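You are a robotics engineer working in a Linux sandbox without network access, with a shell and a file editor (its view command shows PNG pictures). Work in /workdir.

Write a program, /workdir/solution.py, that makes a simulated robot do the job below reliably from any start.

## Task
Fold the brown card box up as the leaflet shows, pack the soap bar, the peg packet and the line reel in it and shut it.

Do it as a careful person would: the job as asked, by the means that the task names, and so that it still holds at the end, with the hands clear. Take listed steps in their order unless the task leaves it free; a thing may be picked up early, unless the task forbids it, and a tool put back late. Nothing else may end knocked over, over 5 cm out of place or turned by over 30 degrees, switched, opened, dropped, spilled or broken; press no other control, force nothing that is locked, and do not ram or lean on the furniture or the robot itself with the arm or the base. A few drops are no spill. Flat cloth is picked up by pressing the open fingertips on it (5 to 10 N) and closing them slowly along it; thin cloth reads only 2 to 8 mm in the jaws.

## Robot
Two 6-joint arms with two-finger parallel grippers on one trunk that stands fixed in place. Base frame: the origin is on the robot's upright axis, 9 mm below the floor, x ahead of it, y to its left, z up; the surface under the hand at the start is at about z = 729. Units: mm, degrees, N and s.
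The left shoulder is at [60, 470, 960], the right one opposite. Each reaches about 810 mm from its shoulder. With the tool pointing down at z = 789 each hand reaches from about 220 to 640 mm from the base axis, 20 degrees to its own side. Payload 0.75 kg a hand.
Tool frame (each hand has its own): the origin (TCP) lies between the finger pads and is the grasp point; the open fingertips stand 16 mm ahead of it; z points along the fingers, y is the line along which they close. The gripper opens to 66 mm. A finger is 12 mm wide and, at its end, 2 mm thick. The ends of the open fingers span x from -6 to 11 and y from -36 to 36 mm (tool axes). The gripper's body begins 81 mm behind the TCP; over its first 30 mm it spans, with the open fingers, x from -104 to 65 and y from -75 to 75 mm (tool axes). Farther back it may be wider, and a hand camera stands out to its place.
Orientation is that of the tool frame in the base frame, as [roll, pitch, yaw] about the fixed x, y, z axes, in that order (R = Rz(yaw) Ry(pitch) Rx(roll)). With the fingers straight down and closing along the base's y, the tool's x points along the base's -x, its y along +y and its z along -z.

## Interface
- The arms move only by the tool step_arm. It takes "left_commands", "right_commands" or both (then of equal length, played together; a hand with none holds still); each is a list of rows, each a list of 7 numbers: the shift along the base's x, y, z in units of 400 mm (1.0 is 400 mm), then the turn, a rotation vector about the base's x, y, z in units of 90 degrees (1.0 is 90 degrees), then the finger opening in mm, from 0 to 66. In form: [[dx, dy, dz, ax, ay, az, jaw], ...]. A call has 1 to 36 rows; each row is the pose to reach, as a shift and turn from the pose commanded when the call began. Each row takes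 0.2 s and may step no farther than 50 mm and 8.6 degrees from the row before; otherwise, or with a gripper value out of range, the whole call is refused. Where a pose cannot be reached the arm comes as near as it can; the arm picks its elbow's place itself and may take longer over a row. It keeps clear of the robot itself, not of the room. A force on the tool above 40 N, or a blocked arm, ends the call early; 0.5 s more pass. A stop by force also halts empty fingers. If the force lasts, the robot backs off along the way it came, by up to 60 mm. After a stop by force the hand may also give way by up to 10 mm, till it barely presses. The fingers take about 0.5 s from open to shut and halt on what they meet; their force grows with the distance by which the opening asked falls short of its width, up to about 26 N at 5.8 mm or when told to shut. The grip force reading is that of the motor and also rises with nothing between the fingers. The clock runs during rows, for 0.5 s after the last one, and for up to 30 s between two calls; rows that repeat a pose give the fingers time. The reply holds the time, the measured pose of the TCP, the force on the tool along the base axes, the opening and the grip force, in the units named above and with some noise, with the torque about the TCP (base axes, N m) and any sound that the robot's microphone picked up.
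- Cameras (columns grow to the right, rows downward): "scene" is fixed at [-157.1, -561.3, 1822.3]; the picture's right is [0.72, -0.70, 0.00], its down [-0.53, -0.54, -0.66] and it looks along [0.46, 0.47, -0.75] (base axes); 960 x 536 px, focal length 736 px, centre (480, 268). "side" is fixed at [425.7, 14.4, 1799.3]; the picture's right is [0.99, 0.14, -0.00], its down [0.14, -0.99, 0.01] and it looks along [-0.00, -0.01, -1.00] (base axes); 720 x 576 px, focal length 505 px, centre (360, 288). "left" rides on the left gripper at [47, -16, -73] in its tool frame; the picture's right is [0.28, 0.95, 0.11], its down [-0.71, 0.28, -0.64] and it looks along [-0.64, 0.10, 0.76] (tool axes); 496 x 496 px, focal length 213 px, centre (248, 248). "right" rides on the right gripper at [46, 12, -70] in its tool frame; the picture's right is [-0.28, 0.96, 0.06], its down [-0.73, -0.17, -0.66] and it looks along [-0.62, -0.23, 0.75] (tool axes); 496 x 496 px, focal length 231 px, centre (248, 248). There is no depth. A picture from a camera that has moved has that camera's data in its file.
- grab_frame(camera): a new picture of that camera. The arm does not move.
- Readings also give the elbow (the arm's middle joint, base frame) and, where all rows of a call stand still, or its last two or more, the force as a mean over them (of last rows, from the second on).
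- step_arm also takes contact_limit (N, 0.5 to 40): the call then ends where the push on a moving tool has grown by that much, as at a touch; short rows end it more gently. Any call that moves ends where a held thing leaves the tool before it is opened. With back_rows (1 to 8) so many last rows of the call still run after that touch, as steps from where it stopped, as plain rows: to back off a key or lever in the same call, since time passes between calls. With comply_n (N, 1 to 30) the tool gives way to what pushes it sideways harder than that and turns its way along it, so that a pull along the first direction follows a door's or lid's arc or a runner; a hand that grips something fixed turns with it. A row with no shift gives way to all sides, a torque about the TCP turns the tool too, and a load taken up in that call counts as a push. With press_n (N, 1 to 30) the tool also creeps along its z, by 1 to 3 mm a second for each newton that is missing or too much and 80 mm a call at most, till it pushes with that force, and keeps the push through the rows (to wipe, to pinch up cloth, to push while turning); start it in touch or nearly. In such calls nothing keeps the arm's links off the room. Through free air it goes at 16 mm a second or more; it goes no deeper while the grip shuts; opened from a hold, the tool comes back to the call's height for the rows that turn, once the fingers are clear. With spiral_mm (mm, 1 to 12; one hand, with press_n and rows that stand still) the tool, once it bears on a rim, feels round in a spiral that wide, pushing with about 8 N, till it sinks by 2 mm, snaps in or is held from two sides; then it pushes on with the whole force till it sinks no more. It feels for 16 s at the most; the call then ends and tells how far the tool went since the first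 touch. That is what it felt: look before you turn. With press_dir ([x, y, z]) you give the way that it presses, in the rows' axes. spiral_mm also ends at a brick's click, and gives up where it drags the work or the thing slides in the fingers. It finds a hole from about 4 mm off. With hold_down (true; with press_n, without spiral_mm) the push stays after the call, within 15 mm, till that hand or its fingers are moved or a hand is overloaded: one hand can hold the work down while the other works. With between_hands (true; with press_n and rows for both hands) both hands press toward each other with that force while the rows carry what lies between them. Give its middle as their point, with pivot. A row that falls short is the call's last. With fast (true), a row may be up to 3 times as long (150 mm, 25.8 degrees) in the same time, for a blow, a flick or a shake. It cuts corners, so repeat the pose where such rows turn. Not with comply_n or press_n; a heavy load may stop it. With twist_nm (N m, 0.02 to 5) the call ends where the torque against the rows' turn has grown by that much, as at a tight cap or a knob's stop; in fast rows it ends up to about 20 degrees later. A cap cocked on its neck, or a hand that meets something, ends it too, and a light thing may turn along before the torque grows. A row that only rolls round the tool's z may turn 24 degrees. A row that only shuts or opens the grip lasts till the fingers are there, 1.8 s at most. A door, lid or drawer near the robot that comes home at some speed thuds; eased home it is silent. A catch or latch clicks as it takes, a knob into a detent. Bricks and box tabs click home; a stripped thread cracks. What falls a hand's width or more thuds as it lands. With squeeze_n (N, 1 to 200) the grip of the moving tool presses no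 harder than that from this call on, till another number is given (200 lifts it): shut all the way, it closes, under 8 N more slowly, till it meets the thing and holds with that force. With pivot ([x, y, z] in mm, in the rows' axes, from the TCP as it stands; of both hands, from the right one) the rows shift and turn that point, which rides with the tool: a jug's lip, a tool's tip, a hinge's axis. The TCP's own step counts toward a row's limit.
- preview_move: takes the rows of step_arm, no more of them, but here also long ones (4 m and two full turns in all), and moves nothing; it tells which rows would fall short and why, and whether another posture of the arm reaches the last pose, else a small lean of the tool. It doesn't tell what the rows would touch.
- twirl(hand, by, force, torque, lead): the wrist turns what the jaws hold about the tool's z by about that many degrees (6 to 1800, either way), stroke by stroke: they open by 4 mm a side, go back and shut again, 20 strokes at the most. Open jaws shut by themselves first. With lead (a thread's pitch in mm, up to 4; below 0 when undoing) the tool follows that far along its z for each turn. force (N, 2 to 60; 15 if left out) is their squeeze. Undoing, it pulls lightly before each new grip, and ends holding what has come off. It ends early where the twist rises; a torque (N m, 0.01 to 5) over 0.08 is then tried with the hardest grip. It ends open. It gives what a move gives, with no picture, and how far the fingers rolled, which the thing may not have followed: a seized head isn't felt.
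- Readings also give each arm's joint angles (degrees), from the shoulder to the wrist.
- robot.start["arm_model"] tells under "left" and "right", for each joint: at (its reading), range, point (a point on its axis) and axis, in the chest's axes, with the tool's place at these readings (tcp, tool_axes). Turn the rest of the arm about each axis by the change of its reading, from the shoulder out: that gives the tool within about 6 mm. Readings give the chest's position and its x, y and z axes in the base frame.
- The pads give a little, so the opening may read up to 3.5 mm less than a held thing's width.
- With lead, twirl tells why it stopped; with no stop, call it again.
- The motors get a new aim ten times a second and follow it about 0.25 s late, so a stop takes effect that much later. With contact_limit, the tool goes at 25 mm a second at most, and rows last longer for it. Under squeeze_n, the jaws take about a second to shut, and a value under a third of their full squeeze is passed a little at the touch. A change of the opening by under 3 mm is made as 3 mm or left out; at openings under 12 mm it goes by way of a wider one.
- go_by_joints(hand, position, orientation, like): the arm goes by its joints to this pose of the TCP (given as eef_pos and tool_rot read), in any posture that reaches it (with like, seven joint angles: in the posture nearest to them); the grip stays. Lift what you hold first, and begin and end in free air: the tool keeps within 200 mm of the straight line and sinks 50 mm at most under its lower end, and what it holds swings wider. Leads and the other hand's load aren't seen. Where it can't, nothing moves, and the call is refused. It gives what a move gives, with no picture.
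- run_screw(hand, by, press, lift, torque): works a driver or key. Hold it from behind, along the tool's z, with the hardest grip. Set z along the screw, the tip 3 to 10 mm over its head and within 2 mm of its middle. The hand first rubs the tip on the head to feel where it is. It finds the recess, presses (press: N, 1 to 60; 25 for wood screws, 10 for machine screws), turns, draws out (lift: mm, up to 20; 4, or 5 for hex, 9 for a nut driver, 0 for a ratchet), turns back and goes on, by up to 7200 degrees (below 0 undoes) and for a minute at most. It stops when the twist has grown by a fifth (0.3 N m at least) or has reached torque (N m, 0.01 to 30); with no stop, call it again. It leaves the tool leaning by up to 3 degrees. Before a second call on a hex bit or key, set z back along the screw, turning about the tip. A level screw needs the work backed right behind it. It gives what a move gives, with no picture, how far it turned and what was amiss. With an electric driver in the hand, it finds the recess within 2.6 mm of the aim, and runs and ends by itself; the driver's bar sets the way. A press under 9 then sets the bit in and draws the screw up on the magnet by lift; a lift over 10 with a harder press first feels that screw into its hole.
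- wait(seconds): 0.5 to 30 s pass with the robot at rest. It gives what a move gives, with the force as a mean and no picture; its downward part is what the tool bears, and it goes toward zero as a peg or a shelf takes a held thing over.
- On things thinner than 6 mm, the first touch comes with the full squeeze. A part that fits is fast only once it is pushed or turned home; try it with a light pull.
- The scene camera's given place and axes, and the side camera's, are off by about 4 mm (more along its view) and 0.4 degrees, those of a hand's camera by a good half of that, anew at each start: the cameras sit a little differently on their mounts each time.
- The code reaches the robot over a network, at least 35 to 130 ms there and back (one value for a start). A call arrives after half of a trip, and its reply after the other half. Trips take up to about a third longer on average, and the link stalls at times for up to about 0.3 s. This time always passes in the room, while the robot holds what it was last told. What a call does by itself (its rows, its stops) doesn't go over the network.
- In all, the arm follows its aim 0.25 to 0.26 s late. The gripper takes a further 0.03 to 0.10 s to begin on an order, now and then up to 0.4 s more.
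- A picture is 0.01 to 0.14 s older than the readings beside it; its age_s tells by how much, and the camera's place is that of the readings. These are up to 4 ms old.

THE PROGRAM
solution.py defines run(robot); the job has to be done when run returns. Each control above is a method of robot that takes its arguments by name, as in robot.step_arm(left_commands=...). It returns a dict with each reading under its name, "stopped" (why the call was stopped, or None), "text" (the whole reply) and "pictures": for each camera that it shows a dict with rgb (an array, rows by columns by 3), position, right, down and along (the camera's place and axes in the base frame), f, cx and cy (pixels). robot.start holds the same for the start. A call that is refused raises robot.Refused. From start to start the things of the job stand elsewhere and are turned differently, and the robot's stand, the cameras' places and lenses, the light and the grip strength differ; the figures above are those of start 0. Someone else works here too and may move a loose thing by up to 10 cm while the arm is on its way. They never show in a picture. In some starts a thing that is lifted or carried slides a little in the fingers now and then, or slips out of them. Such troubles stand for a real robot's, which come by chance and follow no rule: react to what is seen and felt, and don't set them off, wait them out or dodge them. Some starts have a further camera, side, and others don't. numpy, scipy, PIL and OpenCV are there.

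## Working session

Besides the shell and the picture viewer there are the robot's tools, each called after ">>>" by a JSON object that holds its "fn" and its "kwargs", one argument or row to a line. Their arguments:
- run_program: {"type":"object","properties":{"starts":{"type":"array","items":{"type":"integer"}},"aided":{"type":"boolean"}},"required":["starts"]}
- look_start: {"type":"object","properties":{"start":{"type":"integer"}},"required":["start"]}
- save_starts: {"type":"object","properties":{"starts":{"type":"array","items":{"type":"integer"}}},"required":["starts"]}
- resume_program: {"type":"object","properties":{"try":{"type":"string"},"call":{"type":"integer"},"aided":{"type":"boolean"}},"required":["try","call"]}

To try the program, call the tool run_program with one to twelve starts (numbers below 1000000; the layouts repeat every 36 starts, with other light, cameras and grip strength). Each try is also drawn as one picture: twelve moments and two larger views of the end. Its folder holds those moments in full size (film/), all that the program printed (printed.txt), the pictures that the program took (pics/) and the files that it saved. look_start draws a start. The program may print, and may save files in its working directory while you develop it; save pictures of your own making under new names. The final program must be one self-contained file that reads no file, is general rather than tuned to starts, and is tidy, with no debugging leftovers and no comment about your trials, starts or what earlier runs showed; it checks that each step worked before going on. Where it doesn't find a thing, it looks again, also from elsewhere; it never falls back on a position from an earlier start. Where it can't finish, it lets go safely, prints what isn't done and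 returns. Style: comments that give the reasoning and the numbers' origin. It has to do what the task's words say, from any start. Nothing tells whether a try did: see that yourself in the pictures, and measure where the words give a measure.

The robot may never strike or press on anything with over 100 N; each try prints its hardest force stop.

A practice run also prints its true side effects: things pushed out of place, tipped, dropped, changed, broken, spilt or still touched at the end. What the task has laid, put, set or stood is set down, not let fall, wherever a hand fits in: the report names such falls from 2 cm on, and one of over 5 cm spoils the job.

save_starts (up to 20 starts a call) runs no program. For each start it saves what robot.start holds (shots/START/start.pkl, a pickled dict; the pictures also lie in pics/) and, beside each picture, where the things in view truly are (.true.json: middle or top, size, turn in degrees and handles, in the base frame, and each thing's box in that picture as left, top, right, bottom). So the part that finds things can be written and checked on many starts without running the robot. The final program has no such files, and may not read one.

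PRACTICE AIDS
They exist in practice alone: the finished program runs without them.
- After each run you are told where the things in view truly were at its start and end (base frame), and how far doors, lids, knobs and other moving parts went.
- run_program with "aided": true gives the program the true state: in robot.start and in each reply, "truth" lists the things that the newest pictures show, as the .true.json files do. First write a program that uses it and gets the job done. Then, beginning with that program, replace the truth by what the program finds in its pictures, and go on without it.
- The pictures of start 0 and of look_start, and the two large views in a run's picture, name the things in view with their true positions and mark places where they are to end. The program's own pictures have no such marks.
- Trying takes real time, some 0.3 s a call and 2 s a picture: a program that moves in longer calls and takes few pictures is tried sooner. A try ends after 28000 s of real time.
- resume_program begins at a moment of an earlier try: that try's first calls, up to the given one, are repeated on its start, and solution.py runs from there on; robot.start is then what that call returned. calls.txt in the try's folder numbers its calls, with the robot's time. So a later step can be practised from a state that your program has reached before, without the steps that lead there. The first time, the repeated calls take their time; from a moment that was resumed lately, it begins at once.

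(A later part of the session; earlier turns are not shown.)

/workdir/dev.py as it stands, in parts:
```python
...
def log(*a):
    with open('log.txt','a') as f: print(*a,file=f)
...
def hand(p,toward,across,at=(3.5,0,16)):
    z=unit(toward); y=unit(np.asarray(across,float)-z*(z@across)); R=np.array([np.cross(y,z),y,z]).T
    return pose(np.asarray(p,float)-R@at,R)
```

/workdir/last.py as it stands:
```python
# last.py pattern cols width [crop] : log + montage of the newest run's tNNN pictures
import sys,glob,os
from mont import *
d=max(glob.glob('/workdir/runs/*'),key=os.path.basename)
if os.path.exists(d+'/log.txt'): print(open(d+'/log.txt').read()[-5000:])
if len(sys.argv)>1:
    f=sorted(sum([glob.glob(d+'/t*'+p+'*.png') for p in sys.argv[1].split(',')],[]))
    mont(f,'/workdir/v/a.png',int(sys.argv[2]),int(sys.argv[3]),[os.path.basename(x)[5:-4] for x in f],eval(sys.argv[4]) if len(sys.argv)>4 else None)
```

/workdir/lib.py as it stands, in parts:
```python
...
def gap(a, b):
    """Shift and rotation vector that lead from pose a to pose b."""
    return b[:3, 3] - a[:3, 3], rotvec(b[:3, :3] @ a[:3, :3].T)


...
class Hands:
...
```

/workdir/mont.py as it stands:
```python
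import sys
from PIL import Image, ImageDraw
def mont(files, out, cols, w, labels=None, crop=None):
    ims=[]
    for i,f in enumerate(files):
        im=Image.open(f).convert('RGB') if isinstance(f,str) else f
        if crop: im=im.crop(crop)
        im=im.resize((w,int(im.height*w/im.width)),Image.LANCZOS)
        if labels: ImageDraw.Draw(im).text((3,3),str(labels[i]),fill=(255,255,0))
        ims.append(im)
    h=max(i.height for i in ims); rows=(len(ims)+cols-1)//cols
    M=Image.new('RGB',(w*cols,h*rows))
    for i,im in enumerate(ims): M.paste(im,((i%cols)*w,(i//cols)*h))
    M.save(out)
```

```bash
cd /workdir; python3 last.py left 5 380 "(0,0,496,400)"
```

```text
[-158.1   20.6   27.3] [-1.2 -0.4  3.3] [-2.8 -4.2  5.8]
[-145.9   24.    25.3] [-4.   8.5  2.6] [-2.7 -4.   5.8]
edge ([392.0, 46.0, 720.0], -4.0, 0) 
[-143.4   22.9   36. ] [ 0.7  1.5 -5.9]
a10 ([392.0, 46.0, 720.0], -4.0, 0) 
[-141.2   23.5   43.6] [-0.2 -0.2 -6.5]
a20 ([392.0, 46.0, 720.0], -4.0, 0) 
[-136.2   23.9   53.5] [-0.6 -0.2 -5.7]
a35 ([392.0, 46.0, 720.0], -4.0, 0) 
[-127.4   23.3   63.6] [-0.4  0.  -5.7]
a50 ([392.0, 46.0, 720.0], -4.0, 0) 
[-122.3   23.    55.6] [-0.4  0.5 -6.2]
p50 ([392.0, 46.0, 720.0], -4.0, 0) 
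rel50 ([392.0, 46.0, 720.0], -4.0, 0) 
[-112.9   23.9   62.7] [-4.4  8.6  0.4]
p70 ([392.0, 46.0, 720.0], -4.0, 0) 
rel70 ([392.0, 46.0, 720.0], -4.0, 0) 
[-100.    23.8   65.8] [-4.5  7.4  1.7]
p90 ([392.0, 46.0, 720.0], -4.0, 0) 
rel90 ([392.0, 46.0, 720.0], -4.0, 0) 
[-89.   21.8  64.3] [-8.8 10.8  3.7]
p110 ([392.0, 46.0, 720.0], -4.0, 0) 
rel110 ([392.0, 46.0, 720.0], -4.0, 0) 
[-79.2  20.3  61.1] [-10.5  10.5   7.6]
p130 ([392.0, 46.0, 720.0], -4.0, 0) 
rel130 ([392.0, 46.0, 720.0], -4.0, 0) 
late ([392.0, 46.0, 720.0], -4.0, 0) 
```

View /workdir/v/a.png

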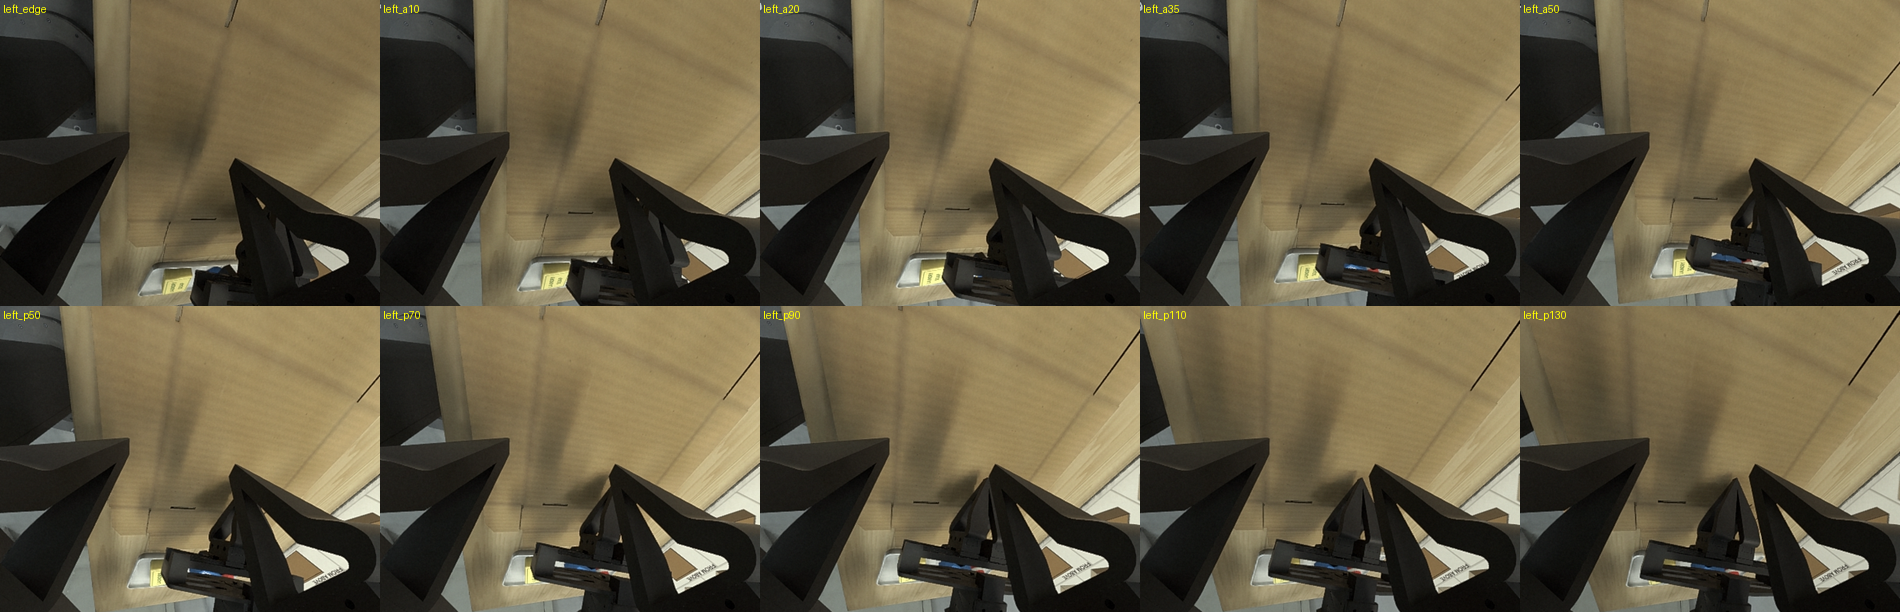

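```bash
cd /workdir && ls && ls x src runs && cat build.sh && cat src/a_base.py src/b_arm.py
```

```text
__pycache__
an1.py
an2.py
an3.py
an4.py
an5.py
an6.py
an7.py
build.sh
cal.pkl
dev.py
fake.py
kin.py
last.py
lib.py
mont.py
pics
runs
shots
solution.py
src
start0
util.py
v
x
runs:
004_start0
005_start0
005_start13
005_start16
005_start24
005_start3
005_start5
006_start13
007_start0
007_start18
007_start26
008_start18
009_start18
009_start26
010_start18
011_start18

src:
a_base.py
b_arm.py
c_model.py

x:
cal.py
e1.py
id.py
#!/bin/bash
# build.sh [script]: library + (dev helpers + script) -> solution.py ; lib.py = library alone
cd /workdir; cat src/*.py > lib.py
if [ -n "$1" ]; then cat lib.py dev.py $1 > solution.py; else cp lib.py solution.py; fi
python3 -c "import ast;ast.parse(open('solution.py').read())"
import cv2
import numpy as np
from scipy import ndimage
from scipy.spatial.transform import Rotation

HANDS = ("left", "right")
X, Y, Z = np.eye(3)


class Failed(Exception):
    """A step could not be done; the text says which."""


# ---------------------------------------------------------------- poses

def unit(v):
    v = np.asarray(v, float)
    return v / np.linalg.norm(v, axis=-1, keepdims=True)


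def rot(v):
    """Rotation matrix of a rotation vector (radians)."""
    a = float(np.sqrt(v[0] ** 2 + v[1] ** 2 + v[2] ** 2))
    if a < 1e-12:
        return np.eye(3)
    x, y, z = v[0] / a, v[1] / a, v[2] / a
    k = np.array([[0, -z, y], [z, 0, -x], [-y, x, 0]])
    return np.eye(3) + np.sin(a) * k + (1 - np.cos(a)) * k @ k


def turn(axis, degrees):
    return rot(np.asarray(axis, float) * np.radians(degrees))


def rotvec(r):
    v = 0.5 * np.array([r[2, 1] - r[1, 2], r[0, 2] - r[2, 0], r[1, 0] - r[0, 1]])
    sin, cos = np.sqrt(v @ v), (r[0, 0] + r[1, 1] + r[2, 2] - 1) / 2
    if cos < -0.99:
        return Rotation.from_matrix(r[:3, :3]).as_rotvec()
    return v * (np.arctan2(sin, cos) / sin if sin > 1e-12 else 1)


def pose(p=(0, 0, 0), r=None):
    t = np.eye(4)
    t[:3, 3] = p
    if r is not None:
        t[:3, :3] = r
    return t


def inverse(t):
    return pose(-t[:3, :3].T @ t[:3, 3], t[:3, :3].T)


def apply(t, points):
    return np.asarray(points, float) @ t[:3, :3].T + t[:3, 3]


def about(point, axis, degrees):
    """The motion that turns things about a line."""
    r = turn(axis, degrees)
    return pose(point - r @ point, r)


def gap(a, b):
    """Shift and rotation vector that lead from pose a to pose b."""
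    return b[:3, 3] - a[:3, 3], rotvec(b[:3, :3] @ a[:3, :3].T)


def blend(a, b, f):
    shift, spin = gap(a, b)
    return pose(a[:3, 3] + f * shift, rot(f * spin) @ a[:3, :3])


def heading(v):
    return np.degrees(np.arctan2(v[1], v[0]))


def wrap(degrees, period=360):
    return (degrees + period / 2) % period - period / 2


# ---------------------------------------------------------------- arms

JOINTS = [0, 1, 3, 4, 5, 6]     # the third of the seven readings is a dummy
BAND = np.array([0.15, 0.65, 0.33, 0.15, 0.17, 0.2])
STICK = np.array([0.08, 0.25, 0.2, 0.3, 0.3, 0.3])
SAG = np.array([0, 0.16, 0.1, 0.47, 0.56, 1.16])


class Arm:
    def __init__(self, start, hand):
        self.hand = hand
        model = start["arm_model"][hand]
        chest = pose(start["chest position"], np.array(start["chest axes"]).T)
        self.at = np.array(model["at"])[JOINTS]
        self.limits = np.array(model["range"])[JOINTS].T + [[3], [-3]]
        self.points = apply(chest, np.array(model["point"])[JOINTS])
        self.axes = unit(np.array(model["axis"])[JOINTS] @ chest[:3, :3].T)
        u, _, v = np.linalg.svd(np.array(model["tool_axes"]).T)
        self.tool = chest @ pose(model["tcp"], u @ v)
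        self.shoulder = self.points[1]
        self.error = np.zeros(N_ERROR)
        self.jaw = 66.0
        self.read(start)
        self.lead = 0.18 * SAG * self.loads(self.q)
        self.command = self.order(self.q, self.lead)
        self.aim = self.q.copy()

    def chain(self, q):
        t, axes, points = np.eye(4), [], []
        for axis, point, angle in zip(self.axes, self.points, q - self.at):
            t = t @ about(point, axis, angle)
            axes.append(t[:3, :3] @ axis)
            points.append(t[:3, :3] @ point + t[:3, 3])
        return t @ self.tool, np.array(axes), np.array(points)

    def solve(self, goal, q):
        q = np.array(q, float)
        for _ in range(40):
            t, axes, points = self.chain(q)
            shift, spin = gap(t, goal)
            miss = np.r_[shift, 200 * spin]
            if miss @ miss < 1e-3:
                break
            jac = np.c_[np.cross(axes, t[:3, 3] - points), 200 * axes].T
            step = np.degrees(np.linalg.solve(jac.T @ jac + 25 * np.eye(6), jac.T @ miss))
            q = np.clip(q + step * min(1, 20 / abs(step).max()), *self.limits)
        return q, np.sqrt(miss @ miss)

    def read(self, reply):
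        h = self.hand
        self.reading = pose(reply[h + "_eef_pos"], Rotation.from_euler("xyz", reply[h + "_tool_rot"], degrees=True).as_matrix())
        self.q = np.array(reply[h + "_joint angles"])[JOINTS]
        t, axes, points = self.chain(self.q)
        shift, spin = gap(t, self.reading)
        jac = np.c_[np.cross(axes, t[:3, 3] - points), 60 * axes].T
        self.q += np.degrees(np.linalg.solve(jac.T @ jac + 3600 * np.eye(6), jac.T @ np.r_[shift, 60 * spin]))
        self.opening = reply[h + "_finger_gap"]
        self.force = np.array(reply.get(h + "_mean force", reply[h + "_force"]))

    def loads(self, q):
        """Gravity's moment about each joint, in N m, for rough link weights."""
        t, axes, points = self.chain(q)
        out = np.zeros(6)
        for place, newtons, joints in ((points[2], 8, 2), (points[4], 5, 3), (apply(t, [-10, 0, -110]), 8, 6)):
            arm = place - points[:joints]
            out[:joints] += newtons * (arm[:, 0] * axes[:joints, 1] - arm[:, 1] * axes[:joints, 0]) / 1000
        return out

    def slack(self, q, error=None):
        error = self.error if error is None else error
        return error[:6] + error[6:12] * self.loads(q)

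    def true(self, q=None):
        q = self.q if q is None else q
        return self.chain(q + self.slack(q))[0]

    def joints_for(self, goal, q):
        real, miss = self.solve(goal, q + self.slack(q))
        return real - self.slack(real - self.slack(real)), miss

    def order(self, q, lead):
        return self.chain(q + lead - SAG * self.loads(q))[0]

    def band(self, q):
        band = BAND.copy()
        band[1] += 0.07 * abs(self.loads(q)[1])
        return band


N_ERROR = 12


class Hands:
    def __init__(self, robot):
        self.robot = robot
        self.arms = {h: Arm(robot.start, h) for h in HANDS}
        self.left, self.right = self.arms["left"], self.arms["right"]
        self.reply = robot.start

    def route(self, arm, goals, pace):
        """Joint angles and jaw openings, row by row, through a list of (pose, opening)."""
        q, jaw, rows = arm.aim, arm.jaw, []
        here = arm.true(q)
        for goal in goals:
            goal, opening = goal if isinstance(goal, tuple) else (goal, jaw)
            shift, spin = gap(here, goal)
            n = int(max(1, np.ceil(np.linalg.norm(shift) / pace - 0.05), np.ceil(np.degrees(np.linalg.norm(spin)) / min(7, 1.5 + pace / 3))))
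            for i in range(1, n + 1):
                q, miss = arm.joints_for(blend(here, goal, i / n), q)
                if miss > 3 and i == n:
                    raise Failed(f"the {arm.hand} arm does not reach {goal[:3, 3].round()} {q.round()}")
                rows.append((q, jaw + (opening - jaw) * i / n))
            here, jaw = goal, opening
        return rows

    def move(self, pace=30, free=HANDS, rest=1, options=None, **goals):
        routes = {h: self.route(self.arms[h], g if isinstance(g, list) else [g], pace) for h, g in goals.items()}
        return self.play(routes, free, rest, options)

    def play(self, routes, free=HANDS, rest=1, options=None):
        n = max(len(r) for r in routes.values())
        state = {h: (self.arms[h].aim, self.arms[h].lead, self.arms[h].jaw) for h in routes}
        plan = {h: [] for h in routes}
        for i in range(n):
            new, pause = {}, False
            for h, route in routes.items():
                arm = self.arms[h]
                q0, lead0, _ = state[h]
                q, jaw = route[min(i, len(route) - 1)]
                band = arm.band(q)
                lead = np.clip(lead0 + 20 * (q - q0), -band, band)
                pause |= abs(lead - lead0)[1] > 1.0
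                new[h] = (q, lead, jaw)
            for h in routes:
                q, lead, jaw = new[h]
                if pause:
                    plan[h].append((self.arms[h].order(state[h][0], lead), state[h][2]))
                plan[h].append((self.arms[h].order(q, lead), jaw))
            state = new
        rows = {h: [(self.arms[h].command, self.arms[h].jaw)] for h in routes}
        for step in zip(*plan.values()):
            gaps = [gap(rows[h][-1][0], t) for h, (t, _) in zip(plan, step)]
            parts = int(max(max(np.linalg.norm(s) / 49, np.degrees(np.linalg.norm(w)) / 8.4) for s, w in gaps)) + 1
            for h, (t, jaw) in zip(plan, step):
                last = rows[h][-1][0]
                rows[h] += [(blend(last, t, (k + 1) / parts), jaw) for k in range(parts)]
        rows = {h: r[1:] + r[-1:] * rest for h, r in rows.items()}
        total = len(next(iter(rows.values())))
        self.heard = ""
        for first in range(0, total, 36):
            call = dict(options or {})
            for h in rows:
                arm, part = self.arms[h], rows[h][first:first + 36]
                call[h + "_commands"] = [[*map(float, np.r_[gap(arm.command, t)[0] / 400, gap(arm.command, t)[1] / (np.pi / 2)]), float(jaw)] for t, jaw in part]
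                arm.command, arm.jaw = part[-1]
            self.reply = self.robot.step_arm(**call)
            self.heard += " ".join(l for l in self.reply["text"].splitlines() if "click" in l or "sound" in l or "thud" in l)
            if self.reply["stopped"]:
                break
        for h, arm in self.arms.items():
            arm.read(self.reply)
            if h in routes:
                arm.aim, arm.lead = state[h][:2]
                if self.reply["stopped"]:
                    arm.aim, arm.lead = arm.q.copy(), np.zeros(6)
                elif h in free:
                    band = arm.band(arm.q) + STICK
                    arm.lead = np.clip(arm.aim + arm.lead - arm.q, -band, band)
                    arm.aim = arm.q.copy()
                arm.command = arm.order(arm.aim, arm.lead)
        return self.reply["stopped"]
```

```bash
cd /workdir && cat src/c_model.py dev.py x/e1.py fake.py last.py
```

```text
# ---------------------------------------------------------------- the blank

CARD = 2.8
HALF_U, HALF_V, WALL = 96.6, 89.1, 51.1
EAR_V = 85.7


def mirrored(half):
    return half + [(-u, v) for u, v in half[::-1]]


def die_cut():
    """name: (parent, point of the crease, its axis, outline), in the flat blank's frame."""
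    cut = {
        "base": (None, (0, 0), X, mirrored([(96.6, -89.1), (96.6, 89.1)])),
        "front": ("base", (0, -89.1), -X, mirrored([(98, -140.2), (98, -96), (96.6, -89.1)])),
        "top": ("front", (0, -140.2), -X, mirrored([(93.5, -147), (93.5, -140.2)])),
        "inner": ("top", (0, -147), -X, mirrored([(36, -196.7), (38, -200), (70, -200), (72, -196.7), (91, -196.7), (93.5, -147)])),
        "back": ("base", (0, 89.1), X, mirrored([(96.6, 89.1), (96.6, 140.2)])),
        "lid": ("back", (0, 140.2), X, mirrored([(92.1, 140.2), (92.1, 308.6)])),
        "flap": ("lid", (0, 308.6), X, mirrored([(87.5, 308.6), (75.4, 351)])),
    }
    for s in (-1, 1):
        cut["side", s] = ("base", (s * 96.6, 0), -s * Y, [(s * u, v) for u, v in [(96.6, -85.7), (147.7, -85.7), (147.7, 85.7), (96.6, 85.7)]])
        cut["wing", s] = ("lid", (s * 92.1, 224), -s * Y, [(s * u, v) for u, v in [(92.1, 146), (103, 149), (113, 156.5), (122, 167), (135, 193), (135, 284.8), (92.1, 301.5)]])
        for e in (-1, 1):
            cut["ear", s, e] = (("side", s), (s * 122, e * 85.7), e * X, [(s * u, e * v) for u, v in [(99.7, 85.7), (146, 85.7), (146, 125.5), (136, 145 - 0.7 * e), (99.7, 145 - 0.7 * e)]])
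    return cut


CUT = die_cut()
PANELS = list(CUT)
SLOTS = [[(s * 36, -85.0), (s * 72, -85.0), (s * 72, -79.8), (s * 36, -79.8)] for s in (-1, 1)]


def inside(outline, points):
    """Which of the points (n by 2) lie in a polygon."""
    a = np.asarray(outline, float)
    b = np.roll(a, -1, 0)
    u, v = points[:, :1], points[:, 1:2]
    cross = (a[:, 1] > v) != (b[:, 1] > v)
    at = a[:, 0] + (v - a[:, 1]) * (b[:, 0] - a[:, 0]) / (b[:, 1] - a[:, 1] + 1e-12)
    return (cross & (u < at)).sum(1) % 2 == 1


def edge_samples(spacing=7):
    """Points on the cut edges and creases: panel number, place, outward normal, is it a crease."""
    rows = []
    for k, name in enumerate(PANELS):
        _, point, axis, outline = CUT[name]
        for ring in [outline] + (SLOTS if name == "base" else []):
            ring, hole = np.array(ring, float), ring is not outline
            for a, b in zip(ring, np.roll(ring, -1, 0)):
                n = int(np.linalg.norm(b - a) / spacing)
                if n == 0:
                    continue
                places = a + (b - a) * ((np.arange(n) + 0.5) / n)[:, None]
                out = unit([b[1] - a[1], a[0] - b[0]])
                if inside(ring, places[:1] + 0.1 * out)[0] != hole:
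                    out = -out
                for p in places:
                    beyond = [other for other in PANELS if other != name and inside(CUT[other][3], (p + 0.3 * out)[None])[0]]
                    if not beyond or beyond[0] == CUT[name][0]:
                        rows.append((k, *p, 0, *out, 0, bool(beyond)))
    rows = np.array(rows)
    return rows[:, 0].astype(int), rows[:, 1:4], rows[:, 4:7], rows[:, 7] > 0


EDGE_PANEL, EDGE_PLACE, EDGE_OUT, EDGE_CREASE = edge_samples()


def frames(angles):
    """Pose of each panel in the box's frame, for crease angles given by name."""
    out = {None: np.eye(4)}
    for name, (parent, point, axis, _) in CUT.items():
        angle = angles.get(name, 0)
        out[name] = out[parent] @ about(np.array([*point, 0.0]), axis, angle) if angle else out[parent]
    return out


# ---------------------------------------------------------------- pictures

class View:
    def __init__(self, picture):
        self.rgb = np.ascontiguousarray(picture["rgb"])
        u, _, v = np.linalg.svd(np.array([picture["right"], picture["down"], picture["along"]], float).T)
        self.given = pose(picture["position"], u @ v)
        self.place = self.given.copy()
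        self.f, self.centre = picture["f"], np.array([picture["cx"], picture["cy"]]) - 0.5
        r, g, b = cv2.split(np.log(self.rgb.astype(np.float32) + 12))
        self.tones = cv2.merge([(r + g + b) / 3, r - g, (r + g) / 2 - b])
        light = cv2.GaussianBlur(self.rgb[..., 0], (0, 0), 1)
        dark = (light < 0.36 * np.percentile(light, 85)).astype(np.uint8)
        self.dark = cv2.dilate(cv2.morphologyEx(dark, cv2.MORPH_OPEN, np.ones((7, 7), np.uint8)), np.ones((7, 7), np.uint8))

    def project(self, points, place=None):
        p = apply(inverse(self.place if place is None else place), points)
        return self.centre + self.f * p[..., :2] / np.maximum(p[..., 2:], 5)

    def cast(self, pixels, z):
        """Where the pixels' rays meet the level plane at height z."""
        pixels = np.asarray(pixels, float)
        rays = np.concatenate([(pixels - self.centre) / self.f, np.ones_like(pixels[..., :1])], -1) @ self.place[:3, :3].T
        return self.place[:3, 3] + rays * (z - self.place[2, 3]) / np.minimum(rays[..., 2:], -1e-3)


def sample(image, pixels, outside=0):
    flat = pixels.reshape(len(pixels), -1, 2).astype(np.float32)
    got = cv2.remap(image, flat[..., 0], flat[..., 1], cv2.INTER_LINEAR, borderMode=cv2.BORDER_CONSTANT, borderValue=outside)
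    return got.reshape(pixels.shape[:-1] + image.shape[2:])


def hidden(points, eye, panels, own=None):
    """Which points a panel hides from the eye."""
    out = np.zeros(len(points), bool)
    for k, name in enumerate(PANELS):
        back = inverse(panels[k])
        e, p = apply(back, eye), apply(back, points)
        test = np.flatnonzero((p[:, 2] * np.sign(e[2]) < -0.5) & (own != k))
        hit = p[test] + (e - p[test]) * (p[test, 2] / (p[test, 2] - e[2]))[:, None]
        out[test] |= inside(CUT[name][3], hit)
    return out


def panel_poses(box, angles):
    f = frames(angles)
    return np.array([box @ f[name] for name in PANELS])


class Edges:
    """The box's edges that a view should show, and how well the picture backs each at each sideways offset."""

    def __init__(self, view, place, panels, reach, skip=()):
        eye = place[:3, 3]
        t = panels[EDGE_PANEL]
        mid = np.einsum("nij,nj->ni", t[:, :3, :3], EDGE_PLACE) + t[:, :3, 3]
        out, up = np.einsum("nij,nj->ni", t[:, :3, :3], EDGE_OUT), t[:, :3, 2]
        sight = unit(eye - mid)
        face = np.sign((sight * up).sum(1))
        pixel = view.project(mid, place)
        along = view.project(mid + np.cross(up, out), place) - pixel
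        scale = np.linalg.norm(along, axis=1) + 1e-9
        along /= scale[:, None]
        normal = along[:, ::-1] * [1, -1]
        across = ((view.project(mid + out, place) - pixel) * normal).sum(1)
        thick = abs(((view.project(mid + up, place) - pixel) * normal).sum(1)) * CARD
        parent = panels[[PANELS.index(CUT[n][0] or n) for n in PANELS]][EDGE_PANEL][:, :3, 2]
        bent = EDGE_CREASE & ((parent * up).sum(1) < 0.94)
        rim = ~EDGE_CREASE & ((sight * out).sum(1) > 0) & (thick > 0.35)
        lift = np.where(rim, 0, face * CARD / 2)
        self.local = EDGE_PLACE + lift[:, None] * Z
        pixel = view.project(mid + up * lift[:, None], place)
        size = view.rgb.shape[1::-1]
        keep = (apply(inverse(place), mid)[:, 2] > 25) & (pixel > 3).all(1) & (pixel < np.subtract(size, 4)).all(1)
        keep &= ~np.isin(EDGE_PANEL, [PANELS.index(n) for n in skip])
        keep &= ~EDGE_CREASE | bent | ((abs(across) > 0.3) & (face > 0))
        keep[keep] = ~hidden((mid + 2 * sight)[keep], eye, panels, EDGE_PANEL[keep])
        keep &= sample(view.dark, pixel[None], 1)[0] == 0
        self.index = np.flatnonzero(keep)
        self.view, self.reach = view, reach
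        self.local, self.panel, self.pixel, self.normal = self.local[keep], EDGE_PANEL[keep], pixel[keep], normal[keep]
        self.weight = np.clip(scale[keep] * 7 / 6, 0.3, 1)
        self.offsets = np.arange(-reach, reach + 1.0)
        if not keep.any():
            self.score = np.zeros((0, len(self.offsets)))
            return
        rim, bent, crease = rim[keep], bent[keep], EDGE_CREASE[keep]
        span = np.arange(-reach - 9, reach + 10.0)
        run = np.linspace(-1, 1, 7) * np.clip(3.5 * scale[keep], 3, 7)[:, None]
        grid = self.pixel[:, None, None] + span[:, None, None] * self.normal[:, None, None] + run[:, None, :, None] * along[keep][:, None, None]
        profile = sample(view.tones, grid).mean(2)
        blind = ndimage.maximum_filter1d(sample(view.dark, grid, 1).max(2), 5, 1) > 0
        slope = ndimage.gaussian_filter1d(profile, 1.2, 1, order=1)
        step = np.sqrt(((slope / [0.016, 0.0045, 0.008]) ** 2).sum(2))
        width = np.where(crease, 1.7 * abs(across[keep]), 0.5 * thick[keep])
        ridge = np.zeros_like(step)
        sigmas = np.array([1.0, 1.5, 2.2, 3.2])
        nearest = abs(np.log(width[:, None] / sigmas + 1e-9)).argmin(1)
        for k, sigma in enumerate(sigmas):
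            line = profile[nearest == k, :, 0]
            smooth = ndimage.gaussian_filter1d(line, 0.7 * sigma, 1)
            d = int(round(2.2 * sigma))
            left, right = np.roll(smooth, d, 1) - smooth, np.roll(smooth, -d, 1) - smooth
            ridge[nearest == k] = np.maximum(0, np.minimum((left + right) / 2, 2 * np.minimum(left, right)))
        raw = np.where((crease & ~bent)[:, None], ridge / 0.022, np.where(rim[:, None], np.maximum(ridge / 0.04, np.minimum(0.6 * step, 1.5 + 0.02 * step)), step))
        raw = ndimage.gaussian_filter1d(raw, 0.6, 1)
        score = raw ** 2 / (raw ** 2 + 3) * (raw / (ndimage.maximum_filter1d(raw, 7, 1) + 1e-6)) ** 4
        self.score = np.where(blind, 0.1, score)[:, 9:-9]

    def shift(self, place, panels):
        t = panels[self.panel]
        points = np.einsum("nij,nj->ni", t[:, :3, :3], self.local) + t[:, :3, 3]
        return ((self.view.project(points, place) - self.pixel) * self.normal).sum(1)


def align(views, scene, spread, skip=(), search=True, x=None):
    """Fit numbers x (prior: zero, give or take spread) so that the edges of scene(x) lie on those in the views.

    scene(x) gives the cameras' poses and the panels' poses.
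    """
    spread = np.asarray(spread, float)
    n = len(spread)
    x = np.zeros(n) if x is None else np.asarray(x) / spread
    rng = np.random.default_rng(0)
    for reach in (36, 10, 6) if search else (10, 6):
        places, panels = scene(x * spread)
        edges = [Edges(v, p, panels, reach, skip) for v, p in zip(views, places)]
        columns = []
        for k in range(n):
            places, panels = scene((x + 0.01 * np.eye(n)[k]) * spread)
            columns.append(np.concatenate([e.shift(p, panels) for e, p in zip(edges, places)]) / 0.01)
        jac = np.array(columns).T
        score, weight = np.concatenate([e.score for e in edges]), np.concatenate([e.weight for e in edges])
        if len(score) < 10:
            return x * spread, np.diag(spread ** 2), 0.0
        offsets, rows = edges[0].offsets, np.arange(len(score))
        d = np.zeros(n)
        if reach > 10:
            crowd = rng.normal(size=(600, n))
            crowd[0] = 0
            for blur in (6, 6, 4, 4, 2.5, 2.5, 1.5, 1.5):
                soft = ndimage.gaussian_filter1d(score, blur, 1, mode="nearest") * blur ** 0.5
                soft = (soft - soft.mean(1, keepdims=True)) * weight[:, None]
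                soft[:, [0, -1]] = 0
                at = np.clip(np.rint(crowd @ jac.T).astype(int) + reach, 0, 2 * reach)
                merit = soft[rows, at].sum(1) - 0.25 * ((x + crowd) ** 2).sum(1)
                best = crowd[np.argsort(-merit)[:30]]
                shape = np.linalg.cholesky(np.linalg.inv(n * jac.T @ jac / len(jac) / blur ** 2 + 4 * np.eye(n)))
                crowd = np.r_[best, np.repeat(best, 15, 0) + rng.normal(size=(450, n)) @ shape.T]
            d = best[0]
        for sigma in {36: (3, 2.5, 2, 2), 10: (3, 2.5, 2, 2, 1.5, 1.5), 6: (1.5, 1.5, 1.2, 1.2, 1.2, 1.2)}[reach]:
            near = score * np.exp(-0.5 * ((offsets - (jac @ d)[:, None]) / sigma) ** 2)
            total = near.sum(1)
            trust = 0.5 * weight * total ** 2 / (total ** 2 + 0.3) / sigma ** 2
            info = jac.T @ (jac * trust[:, None]) + np.eye(n)
            d = np.linalg.solve(info, jac.T @ (trust * (near @ offsets) / (total + 1e-9)) - x)
        x = x + d
    support = (weight * np.minimum(total, 1)).sum() / (weight.sum() + 5)
    return x * spread, np.linalg.inv(info) * np.outer(spread, spread), support


def nudge(t, x, centre=None):
    """Pose t shifted by x[:3] (mm) and turned by x[3:6] (degrees, base axes) about a centre."""
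    centre = t[:3, 3] if centre is None else centre
    r = rot(np.radians(x[3:6]))
    return pose(centre + x[:3] - r @ centre, r) @ t


import pickle
np.set_printoptions(precision=1,suppress=True,linewidth=200)
def log(*a):
    with open('log.txt','a') as f: print(*a,file=f)
DOWN=np.diag([-1.,1,-1])
def draw(view,panels,place=None,s=2,col=(0,255,255),img=None):
    place=view.place if place is None else place
    im=cv2.resize(view.rgb,None,fx=s,fy=s,interpolation=cv2.INTER_CUBIC) if img is None else img
    e=Edges(view,place,panels,2)
    for p,sc in zip(e.pixel,e.score): cv2.circle(im,tuple(int(round(a)) for a in (p+.5)*s-.5),1,col if sc[1:4].max()>.3 else (255,0,0),-1)
    return im
OFFS={18:{'left':[-0.09,0.0,-0.1,0.5,0.29,2.3],'right':[0.09,0.15,-0.38,-0.18,0.47,-1.19]}}
NAMES={'front wall':'front','wall top':'top','inner wall':'inner','back wall':'back','lid':'lid','lid flap':'flap','left side':('side',-1),'right side':('side',1),'left lid wing':('wing',-1),'right lid wing':('wing',1),
 'left front ear':('ear',-1,-1),'right front ear':('ear',1,-1),'left back ear':('ear',-1,1),'right back ear':('ear',1,1)}
def short(n): return n if isinstance(n,str) else n[0][0]+''.join('+' if k>0 else '-' for k in n[1:])
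def true_state(truth):
    A={};B=None
    for t in truth:
        n=t['name'].replace('brown card box ','')
        if n in NAMES: A[NAMES[n]]=t['now']
        if n=='brown card box': B=t
    return B,A
def tr(robot,label,cams=('side','scene')):
    T=[]
    for c in cams:
        r=robot.grab_frame(camera=c); T+=r['truth']
        from PIL import Image
        tr.n=getattr(tr,'n',0)+1; Image.fromarray(r['pictures'][c]['rgb']).save(f't{tr.n:03d}_{c}_{label}.png')
    B,A=true_state(T)
    log(label,B and (B['centre'],B['yaw'],B['tilt']),' '.join(f'{short(n)}={A[n]:.0f}' for n in PANELS if n in A and abs(A[n])>.6))
    return (B and pose(B['centre'],turn(Z,B['yaw']))),A
def hand(p,toward,across,at=(3.5,0,16)):
    z=unit(toward); y=unit(np.asarray(across,float)-z*(z@across)); R=np.array([np.cross(y,z),y,z]).T
    return pose(np.asarray(p,float)-R@at,R)
def run(robot):
    H=Hands(robot); L,R=H.left,H.right
    for h in HANDS: H.arms[h].error[:6]=OFFS[18][h]
    B=pose([392,46,720],turn(Z,-3.7))
    hold=lambda z:B@hand([10,-20,z],[.3,.8,-1],-X)
    def P(a,r,t=-10,dz=0): return B@hand([-96.6-r*np.cos(np.radians(a)),20,r*np.sin(np.radians(a))+dz],turn(Y,t)@-Z,X,(3.5,-33,16))
    tip=lambda:apply(inverse(B)@L.true(),[3.5,-33,16])
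    H.move(left=P(0,60,dz=40),right=(hold(40),0))
    H.move(pace=8,left=P(0,60,dz=4),right=hold(6))
    H.move(pace=3,free=(),left=P(0,60,dz=-3),right=hold(-7),rest=2); log(tip(),L.force,R.force)
    H.move(pace=3,free=(),left=P(0,46,dz=-3),rest=2); log(tip(),L.force,R.force)
    tr(robot,'edge',('side','left'))
    last=0
    for a in (10,20,35,50):
        H.move(pace=3,free=(),left=[P(b,45,dz=-1) for b in np.linspace(last,a,4)[1:]]); log(tip(),L.force); last=a
        tr(robot,f'a{a}',('side','left'))
    for a in (50,70,90,110,130):
        H.move(pace=5,free=(),left=[P(b,36) for b in np.linspace(a-30,a,4)]); log(tip(),L.force)
        tr(robot,f'p{a}',('side','left'))
        H.move(pace=5,free=(),left=[P(b,36) for b in np.linspace(a,a-45,4)])
        tr(robot,f'rel{a}',('side',))
    robot.wait(seconds=10); tr(robot,'late',('side','scene'))
# kinematic stand-in: python3 fake.py START [START..]  (checks reach/syntax only)
import sys,os,runpy,pickle,json,glob,numpy as np,traceback
sys.path.insert(0,'/workdir'); import lib
from scipy.spatial.transform import Rotation
class Fake:
    class Refused(Exception): pass
    def __init__(s,i):
        s.start=pickle.load(open(f'/workdir/shots/{i}/start.pkl','rb')); T={}
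        for f in sorted(glob.glob(f'/workdir/shots/{i}/pics/*.true.json'))[::-1]:
            for t in json.load(open(f))['things']: T[t['name']]=t
        s.start['truth']=list(T.values()); s.r=dict(s.start); s.a={h:lib.Arm(s.start,h) for h in lib.HANDS}; s.n=0
    def step_arm(s,**k):
        s.r=dict(s.r); s.n+=1
        for h,a in s.a.items():
            rows=k.get(h+'_commands')
            if not rows: continue
            assert len(rows)<=36
            d=np.diff(np.array([[0]*7]+rows),axis=0)
            assert np.linalg.norm(d[:,:3],axis=1).max()*400<=50 and np.linalg.norm(d[:,3:6],axis=1).max()*90<=13
            c=a.command
            for r in rows:
                a.command=lib.pose(c[:3,3]+400*np.array(r[:3]),lib.rot(np.array(r[3:6])*np.pi/2)@c[:3,:3])
                q,m=a.solve(a.command,a.q); q=q+lib.SAG*a.loads(q); b=a.band(q); a.q=np.clip(a.q,q-b,q+b)
            T=a.chain(a.q)[0]
            s.r.update({h+'_eef_pos':T[:3,3],h+'_tool_rot':Rotation.from_matrix(T[:3,:3]).as_euler('xyz',degrees=True),h+'_joint angles':np.insert(a.q,2,0),h+'_finger_gap':r[6]})
        s.r['t']+=.2*len(k.get('left_commands') or k['right_commands'])+.6
        return s.r
    def wait(s,**k): return s.r
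    def grab_frame(s,camera): return {'pictures':{camera:s.start['pictures'][camera]},'truth':s.start['truth']}
os.makedirs('/tmp/fk',exist_ok=True); os.chdir('/tmp/fk')
for i in sys.argv[1:]:
    open('log.txt','w'); r=Fake(i)
    try: runpy.run_path('/workdir/solution.py')['run'](r); print(i,'ok',r.n,round(r.r['t']))
    except Exception: print(i,traceback.format_exc()[-700:])
# last.py pattern cols width [crop] : log + montage of the newest run's tNNN pictures
import sys,glob,os
from mont import *
d=max(glob.glob('/workdir/runs/*'),key=os.path.basename)
if os.path.exists(d+'/log.txt'): print(open(d+'/log.txt').read()[-5000:])
if len(sys.argv)>1:
    f=sorted(sum([glob.glob(d+'/t*'+p+'*.png') for p in sys.argv[1].split(',')],[]))
    mont(f,'/workdir/v/a.png',int(sys.argv[2]),int(sys.argv[3]),[os.path.basename(x)[5:-4] for x in f],eval(sys.argv[4]) if len(sys.argv)>4 else None)
```

View /workdir/start0/pics/000_scene.png

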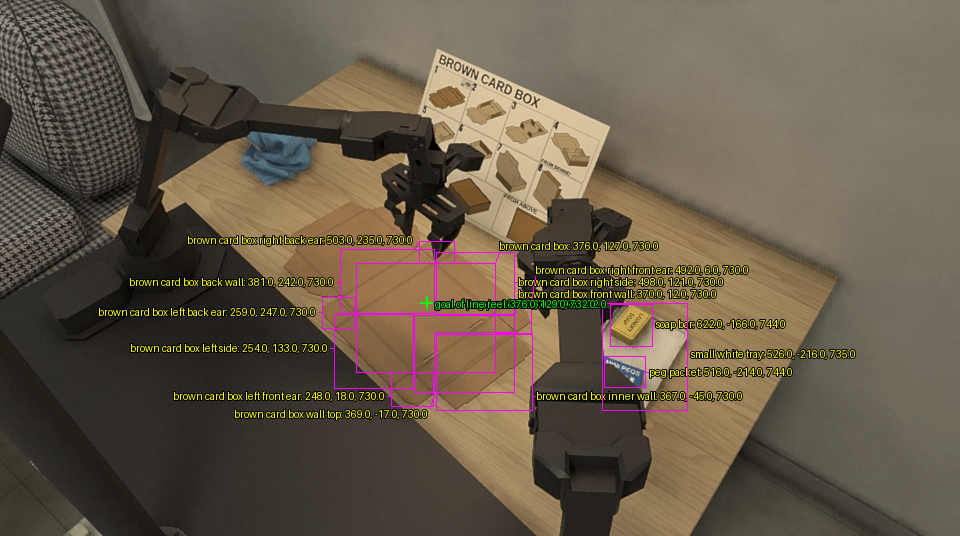

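```bash
cd /workdir && cat runs/011_start18/log.txt; cat runs/011_start18/calls.txt | head -20; ls runs/011_start18 | head -50; cat > x/pv.py <<'EOF'
def run(robot):
    H=Hands(robot); L,R=H.left,H.right
    def row(arm,T,jaw=66): 
        s,w=gap(arm.command,T); return [*map(float,np.r_[s/400,w/(np.pi/2)]),jaw]
    for x in (300,260,240,220,200):
        T=hand([x,70,720],-Z,X)
        r=robot.preview_move(left_commands=[row(L,hand([x,70,900],-Z,X)),row(L,T)])
        log(x,{k:v for k,v in r.items() if k!='pictures'})
EOF
./build.sh x/pv.py
```

```text
[-158.1   20.6   27.3] [-1.2 -0.4  3.3] [-2.8 -4.2  5.8]
[-145.9   24.    25.3] [-4.   8.5  2.6] [-2.7 -4.   5.8]
edge ([392.0, 46.0, 720.0], -4.0, 0) 
[-143.4   22.9   36. ] [ 0.7  1.5 -5.9]
a10 ([392.0, 46.0, 720.0], -4.0, 0) 
[-141.2   23.5   43.6] [-0.2 -0.2 -6.5]
a20 ([392.0, 46.0, 720.0], -4.0, 0) 
[-136.2   23.9   53.5] [-0.6 -0.2 -5.7]
a35 ([392.0, 46.0, 720.0], -4.0, 0) 
[-127.4   23.3   63.6] [-0.4  0.  -5.7]
a50 ([392.0, 46.0, 720.0], -4.0, 0) 
[-122.3   23.    55.6] [-0.4  0.5 -6.2]
p50 ([392.0, 46.0, 720.0], -4.0, 0) 
rel50 ([392.0, 46.0, 720.0], -4.0, 0) 
[-112.9   23.9   62.7] [-4.4  8.6  0.4]
p70 ([392.0, 46.0, 720.0], -4.0, 0) 
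rel70 ([392.0, 46.0, 720.0], -4.0, 0) 
[-100.    23.8   65.8] [-4.5  7.4  1.7]
p90 ([392.0, 46.0, 720.0], -4.0, 0) 
rel90 ([392.0, 46.0, 720.0], -4.0, 0) 
[-89.   21.8  64.3] [-8.8 10.8  3.7]
p110 ([392.0, 46.0, 720.0], -4.0, 0) 
rel110 ([392.0, 46.0, 720.0], -4.0, 0) 
[-79.2  20.3  61.1] [-10.5  10.5   7.6]
p130 ([392.0, 46.0, 720.0], -4.0, 0) 
rel130 ([392.0, 46.0, 720.0], -4.0, 0) 
late ([392.0, 46.0, 720.0], -4.0, 0) 
1 4.0 s step_arm
2 5.0 s step_arm
3 5.8 s step_arm
4 7.8 s step_arm
5 7.8 s grab_frame
6 8.1 s grab_frame
7 10.0 s step_arm
8 10.1 s grab_frame
9 10.3 s grab_frame
10 11.9 s step_arm
11 11.9 s grab_frame
12 12.2 s grab_frame
13 14.3 s step_arm
14 14.4 s grab_frame
15 14.7 s grab_frame
16 16.8 s step_arm
17 16.9 s grab_frame
18 17.1 s grab_frame
19 20.7 s step_arm
20 20.7 s grab_frame
calls.txt
film
film.png
log.txt
pics
printed.txt
solution.py
t001_side_edge.png
t002_left_edge.png
t003_side_a10.png
t004_left_a10.png
t005_side_a20.png
t006_left_a20.png
t007_side_a35.png
t008_left_a35.png
t009_side_a50.png
t010_left_a50.png
t011_side_p50.png
t012_left_p50.png
t013_side_rel50.png
t014_side_p70.png
t015_left_p70.png
t016_side_rel70.png
t017_side_p90.png
t018_left_p90.png
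t019_side_rel90.png
t020_side_p110.png
t021_left_p110.png
t022_side_rel110.png
t023_side_p130.png
t024_left_p130.png
t025_side_rel130.png
t026_side_late.png
t027_scene_late.png
```

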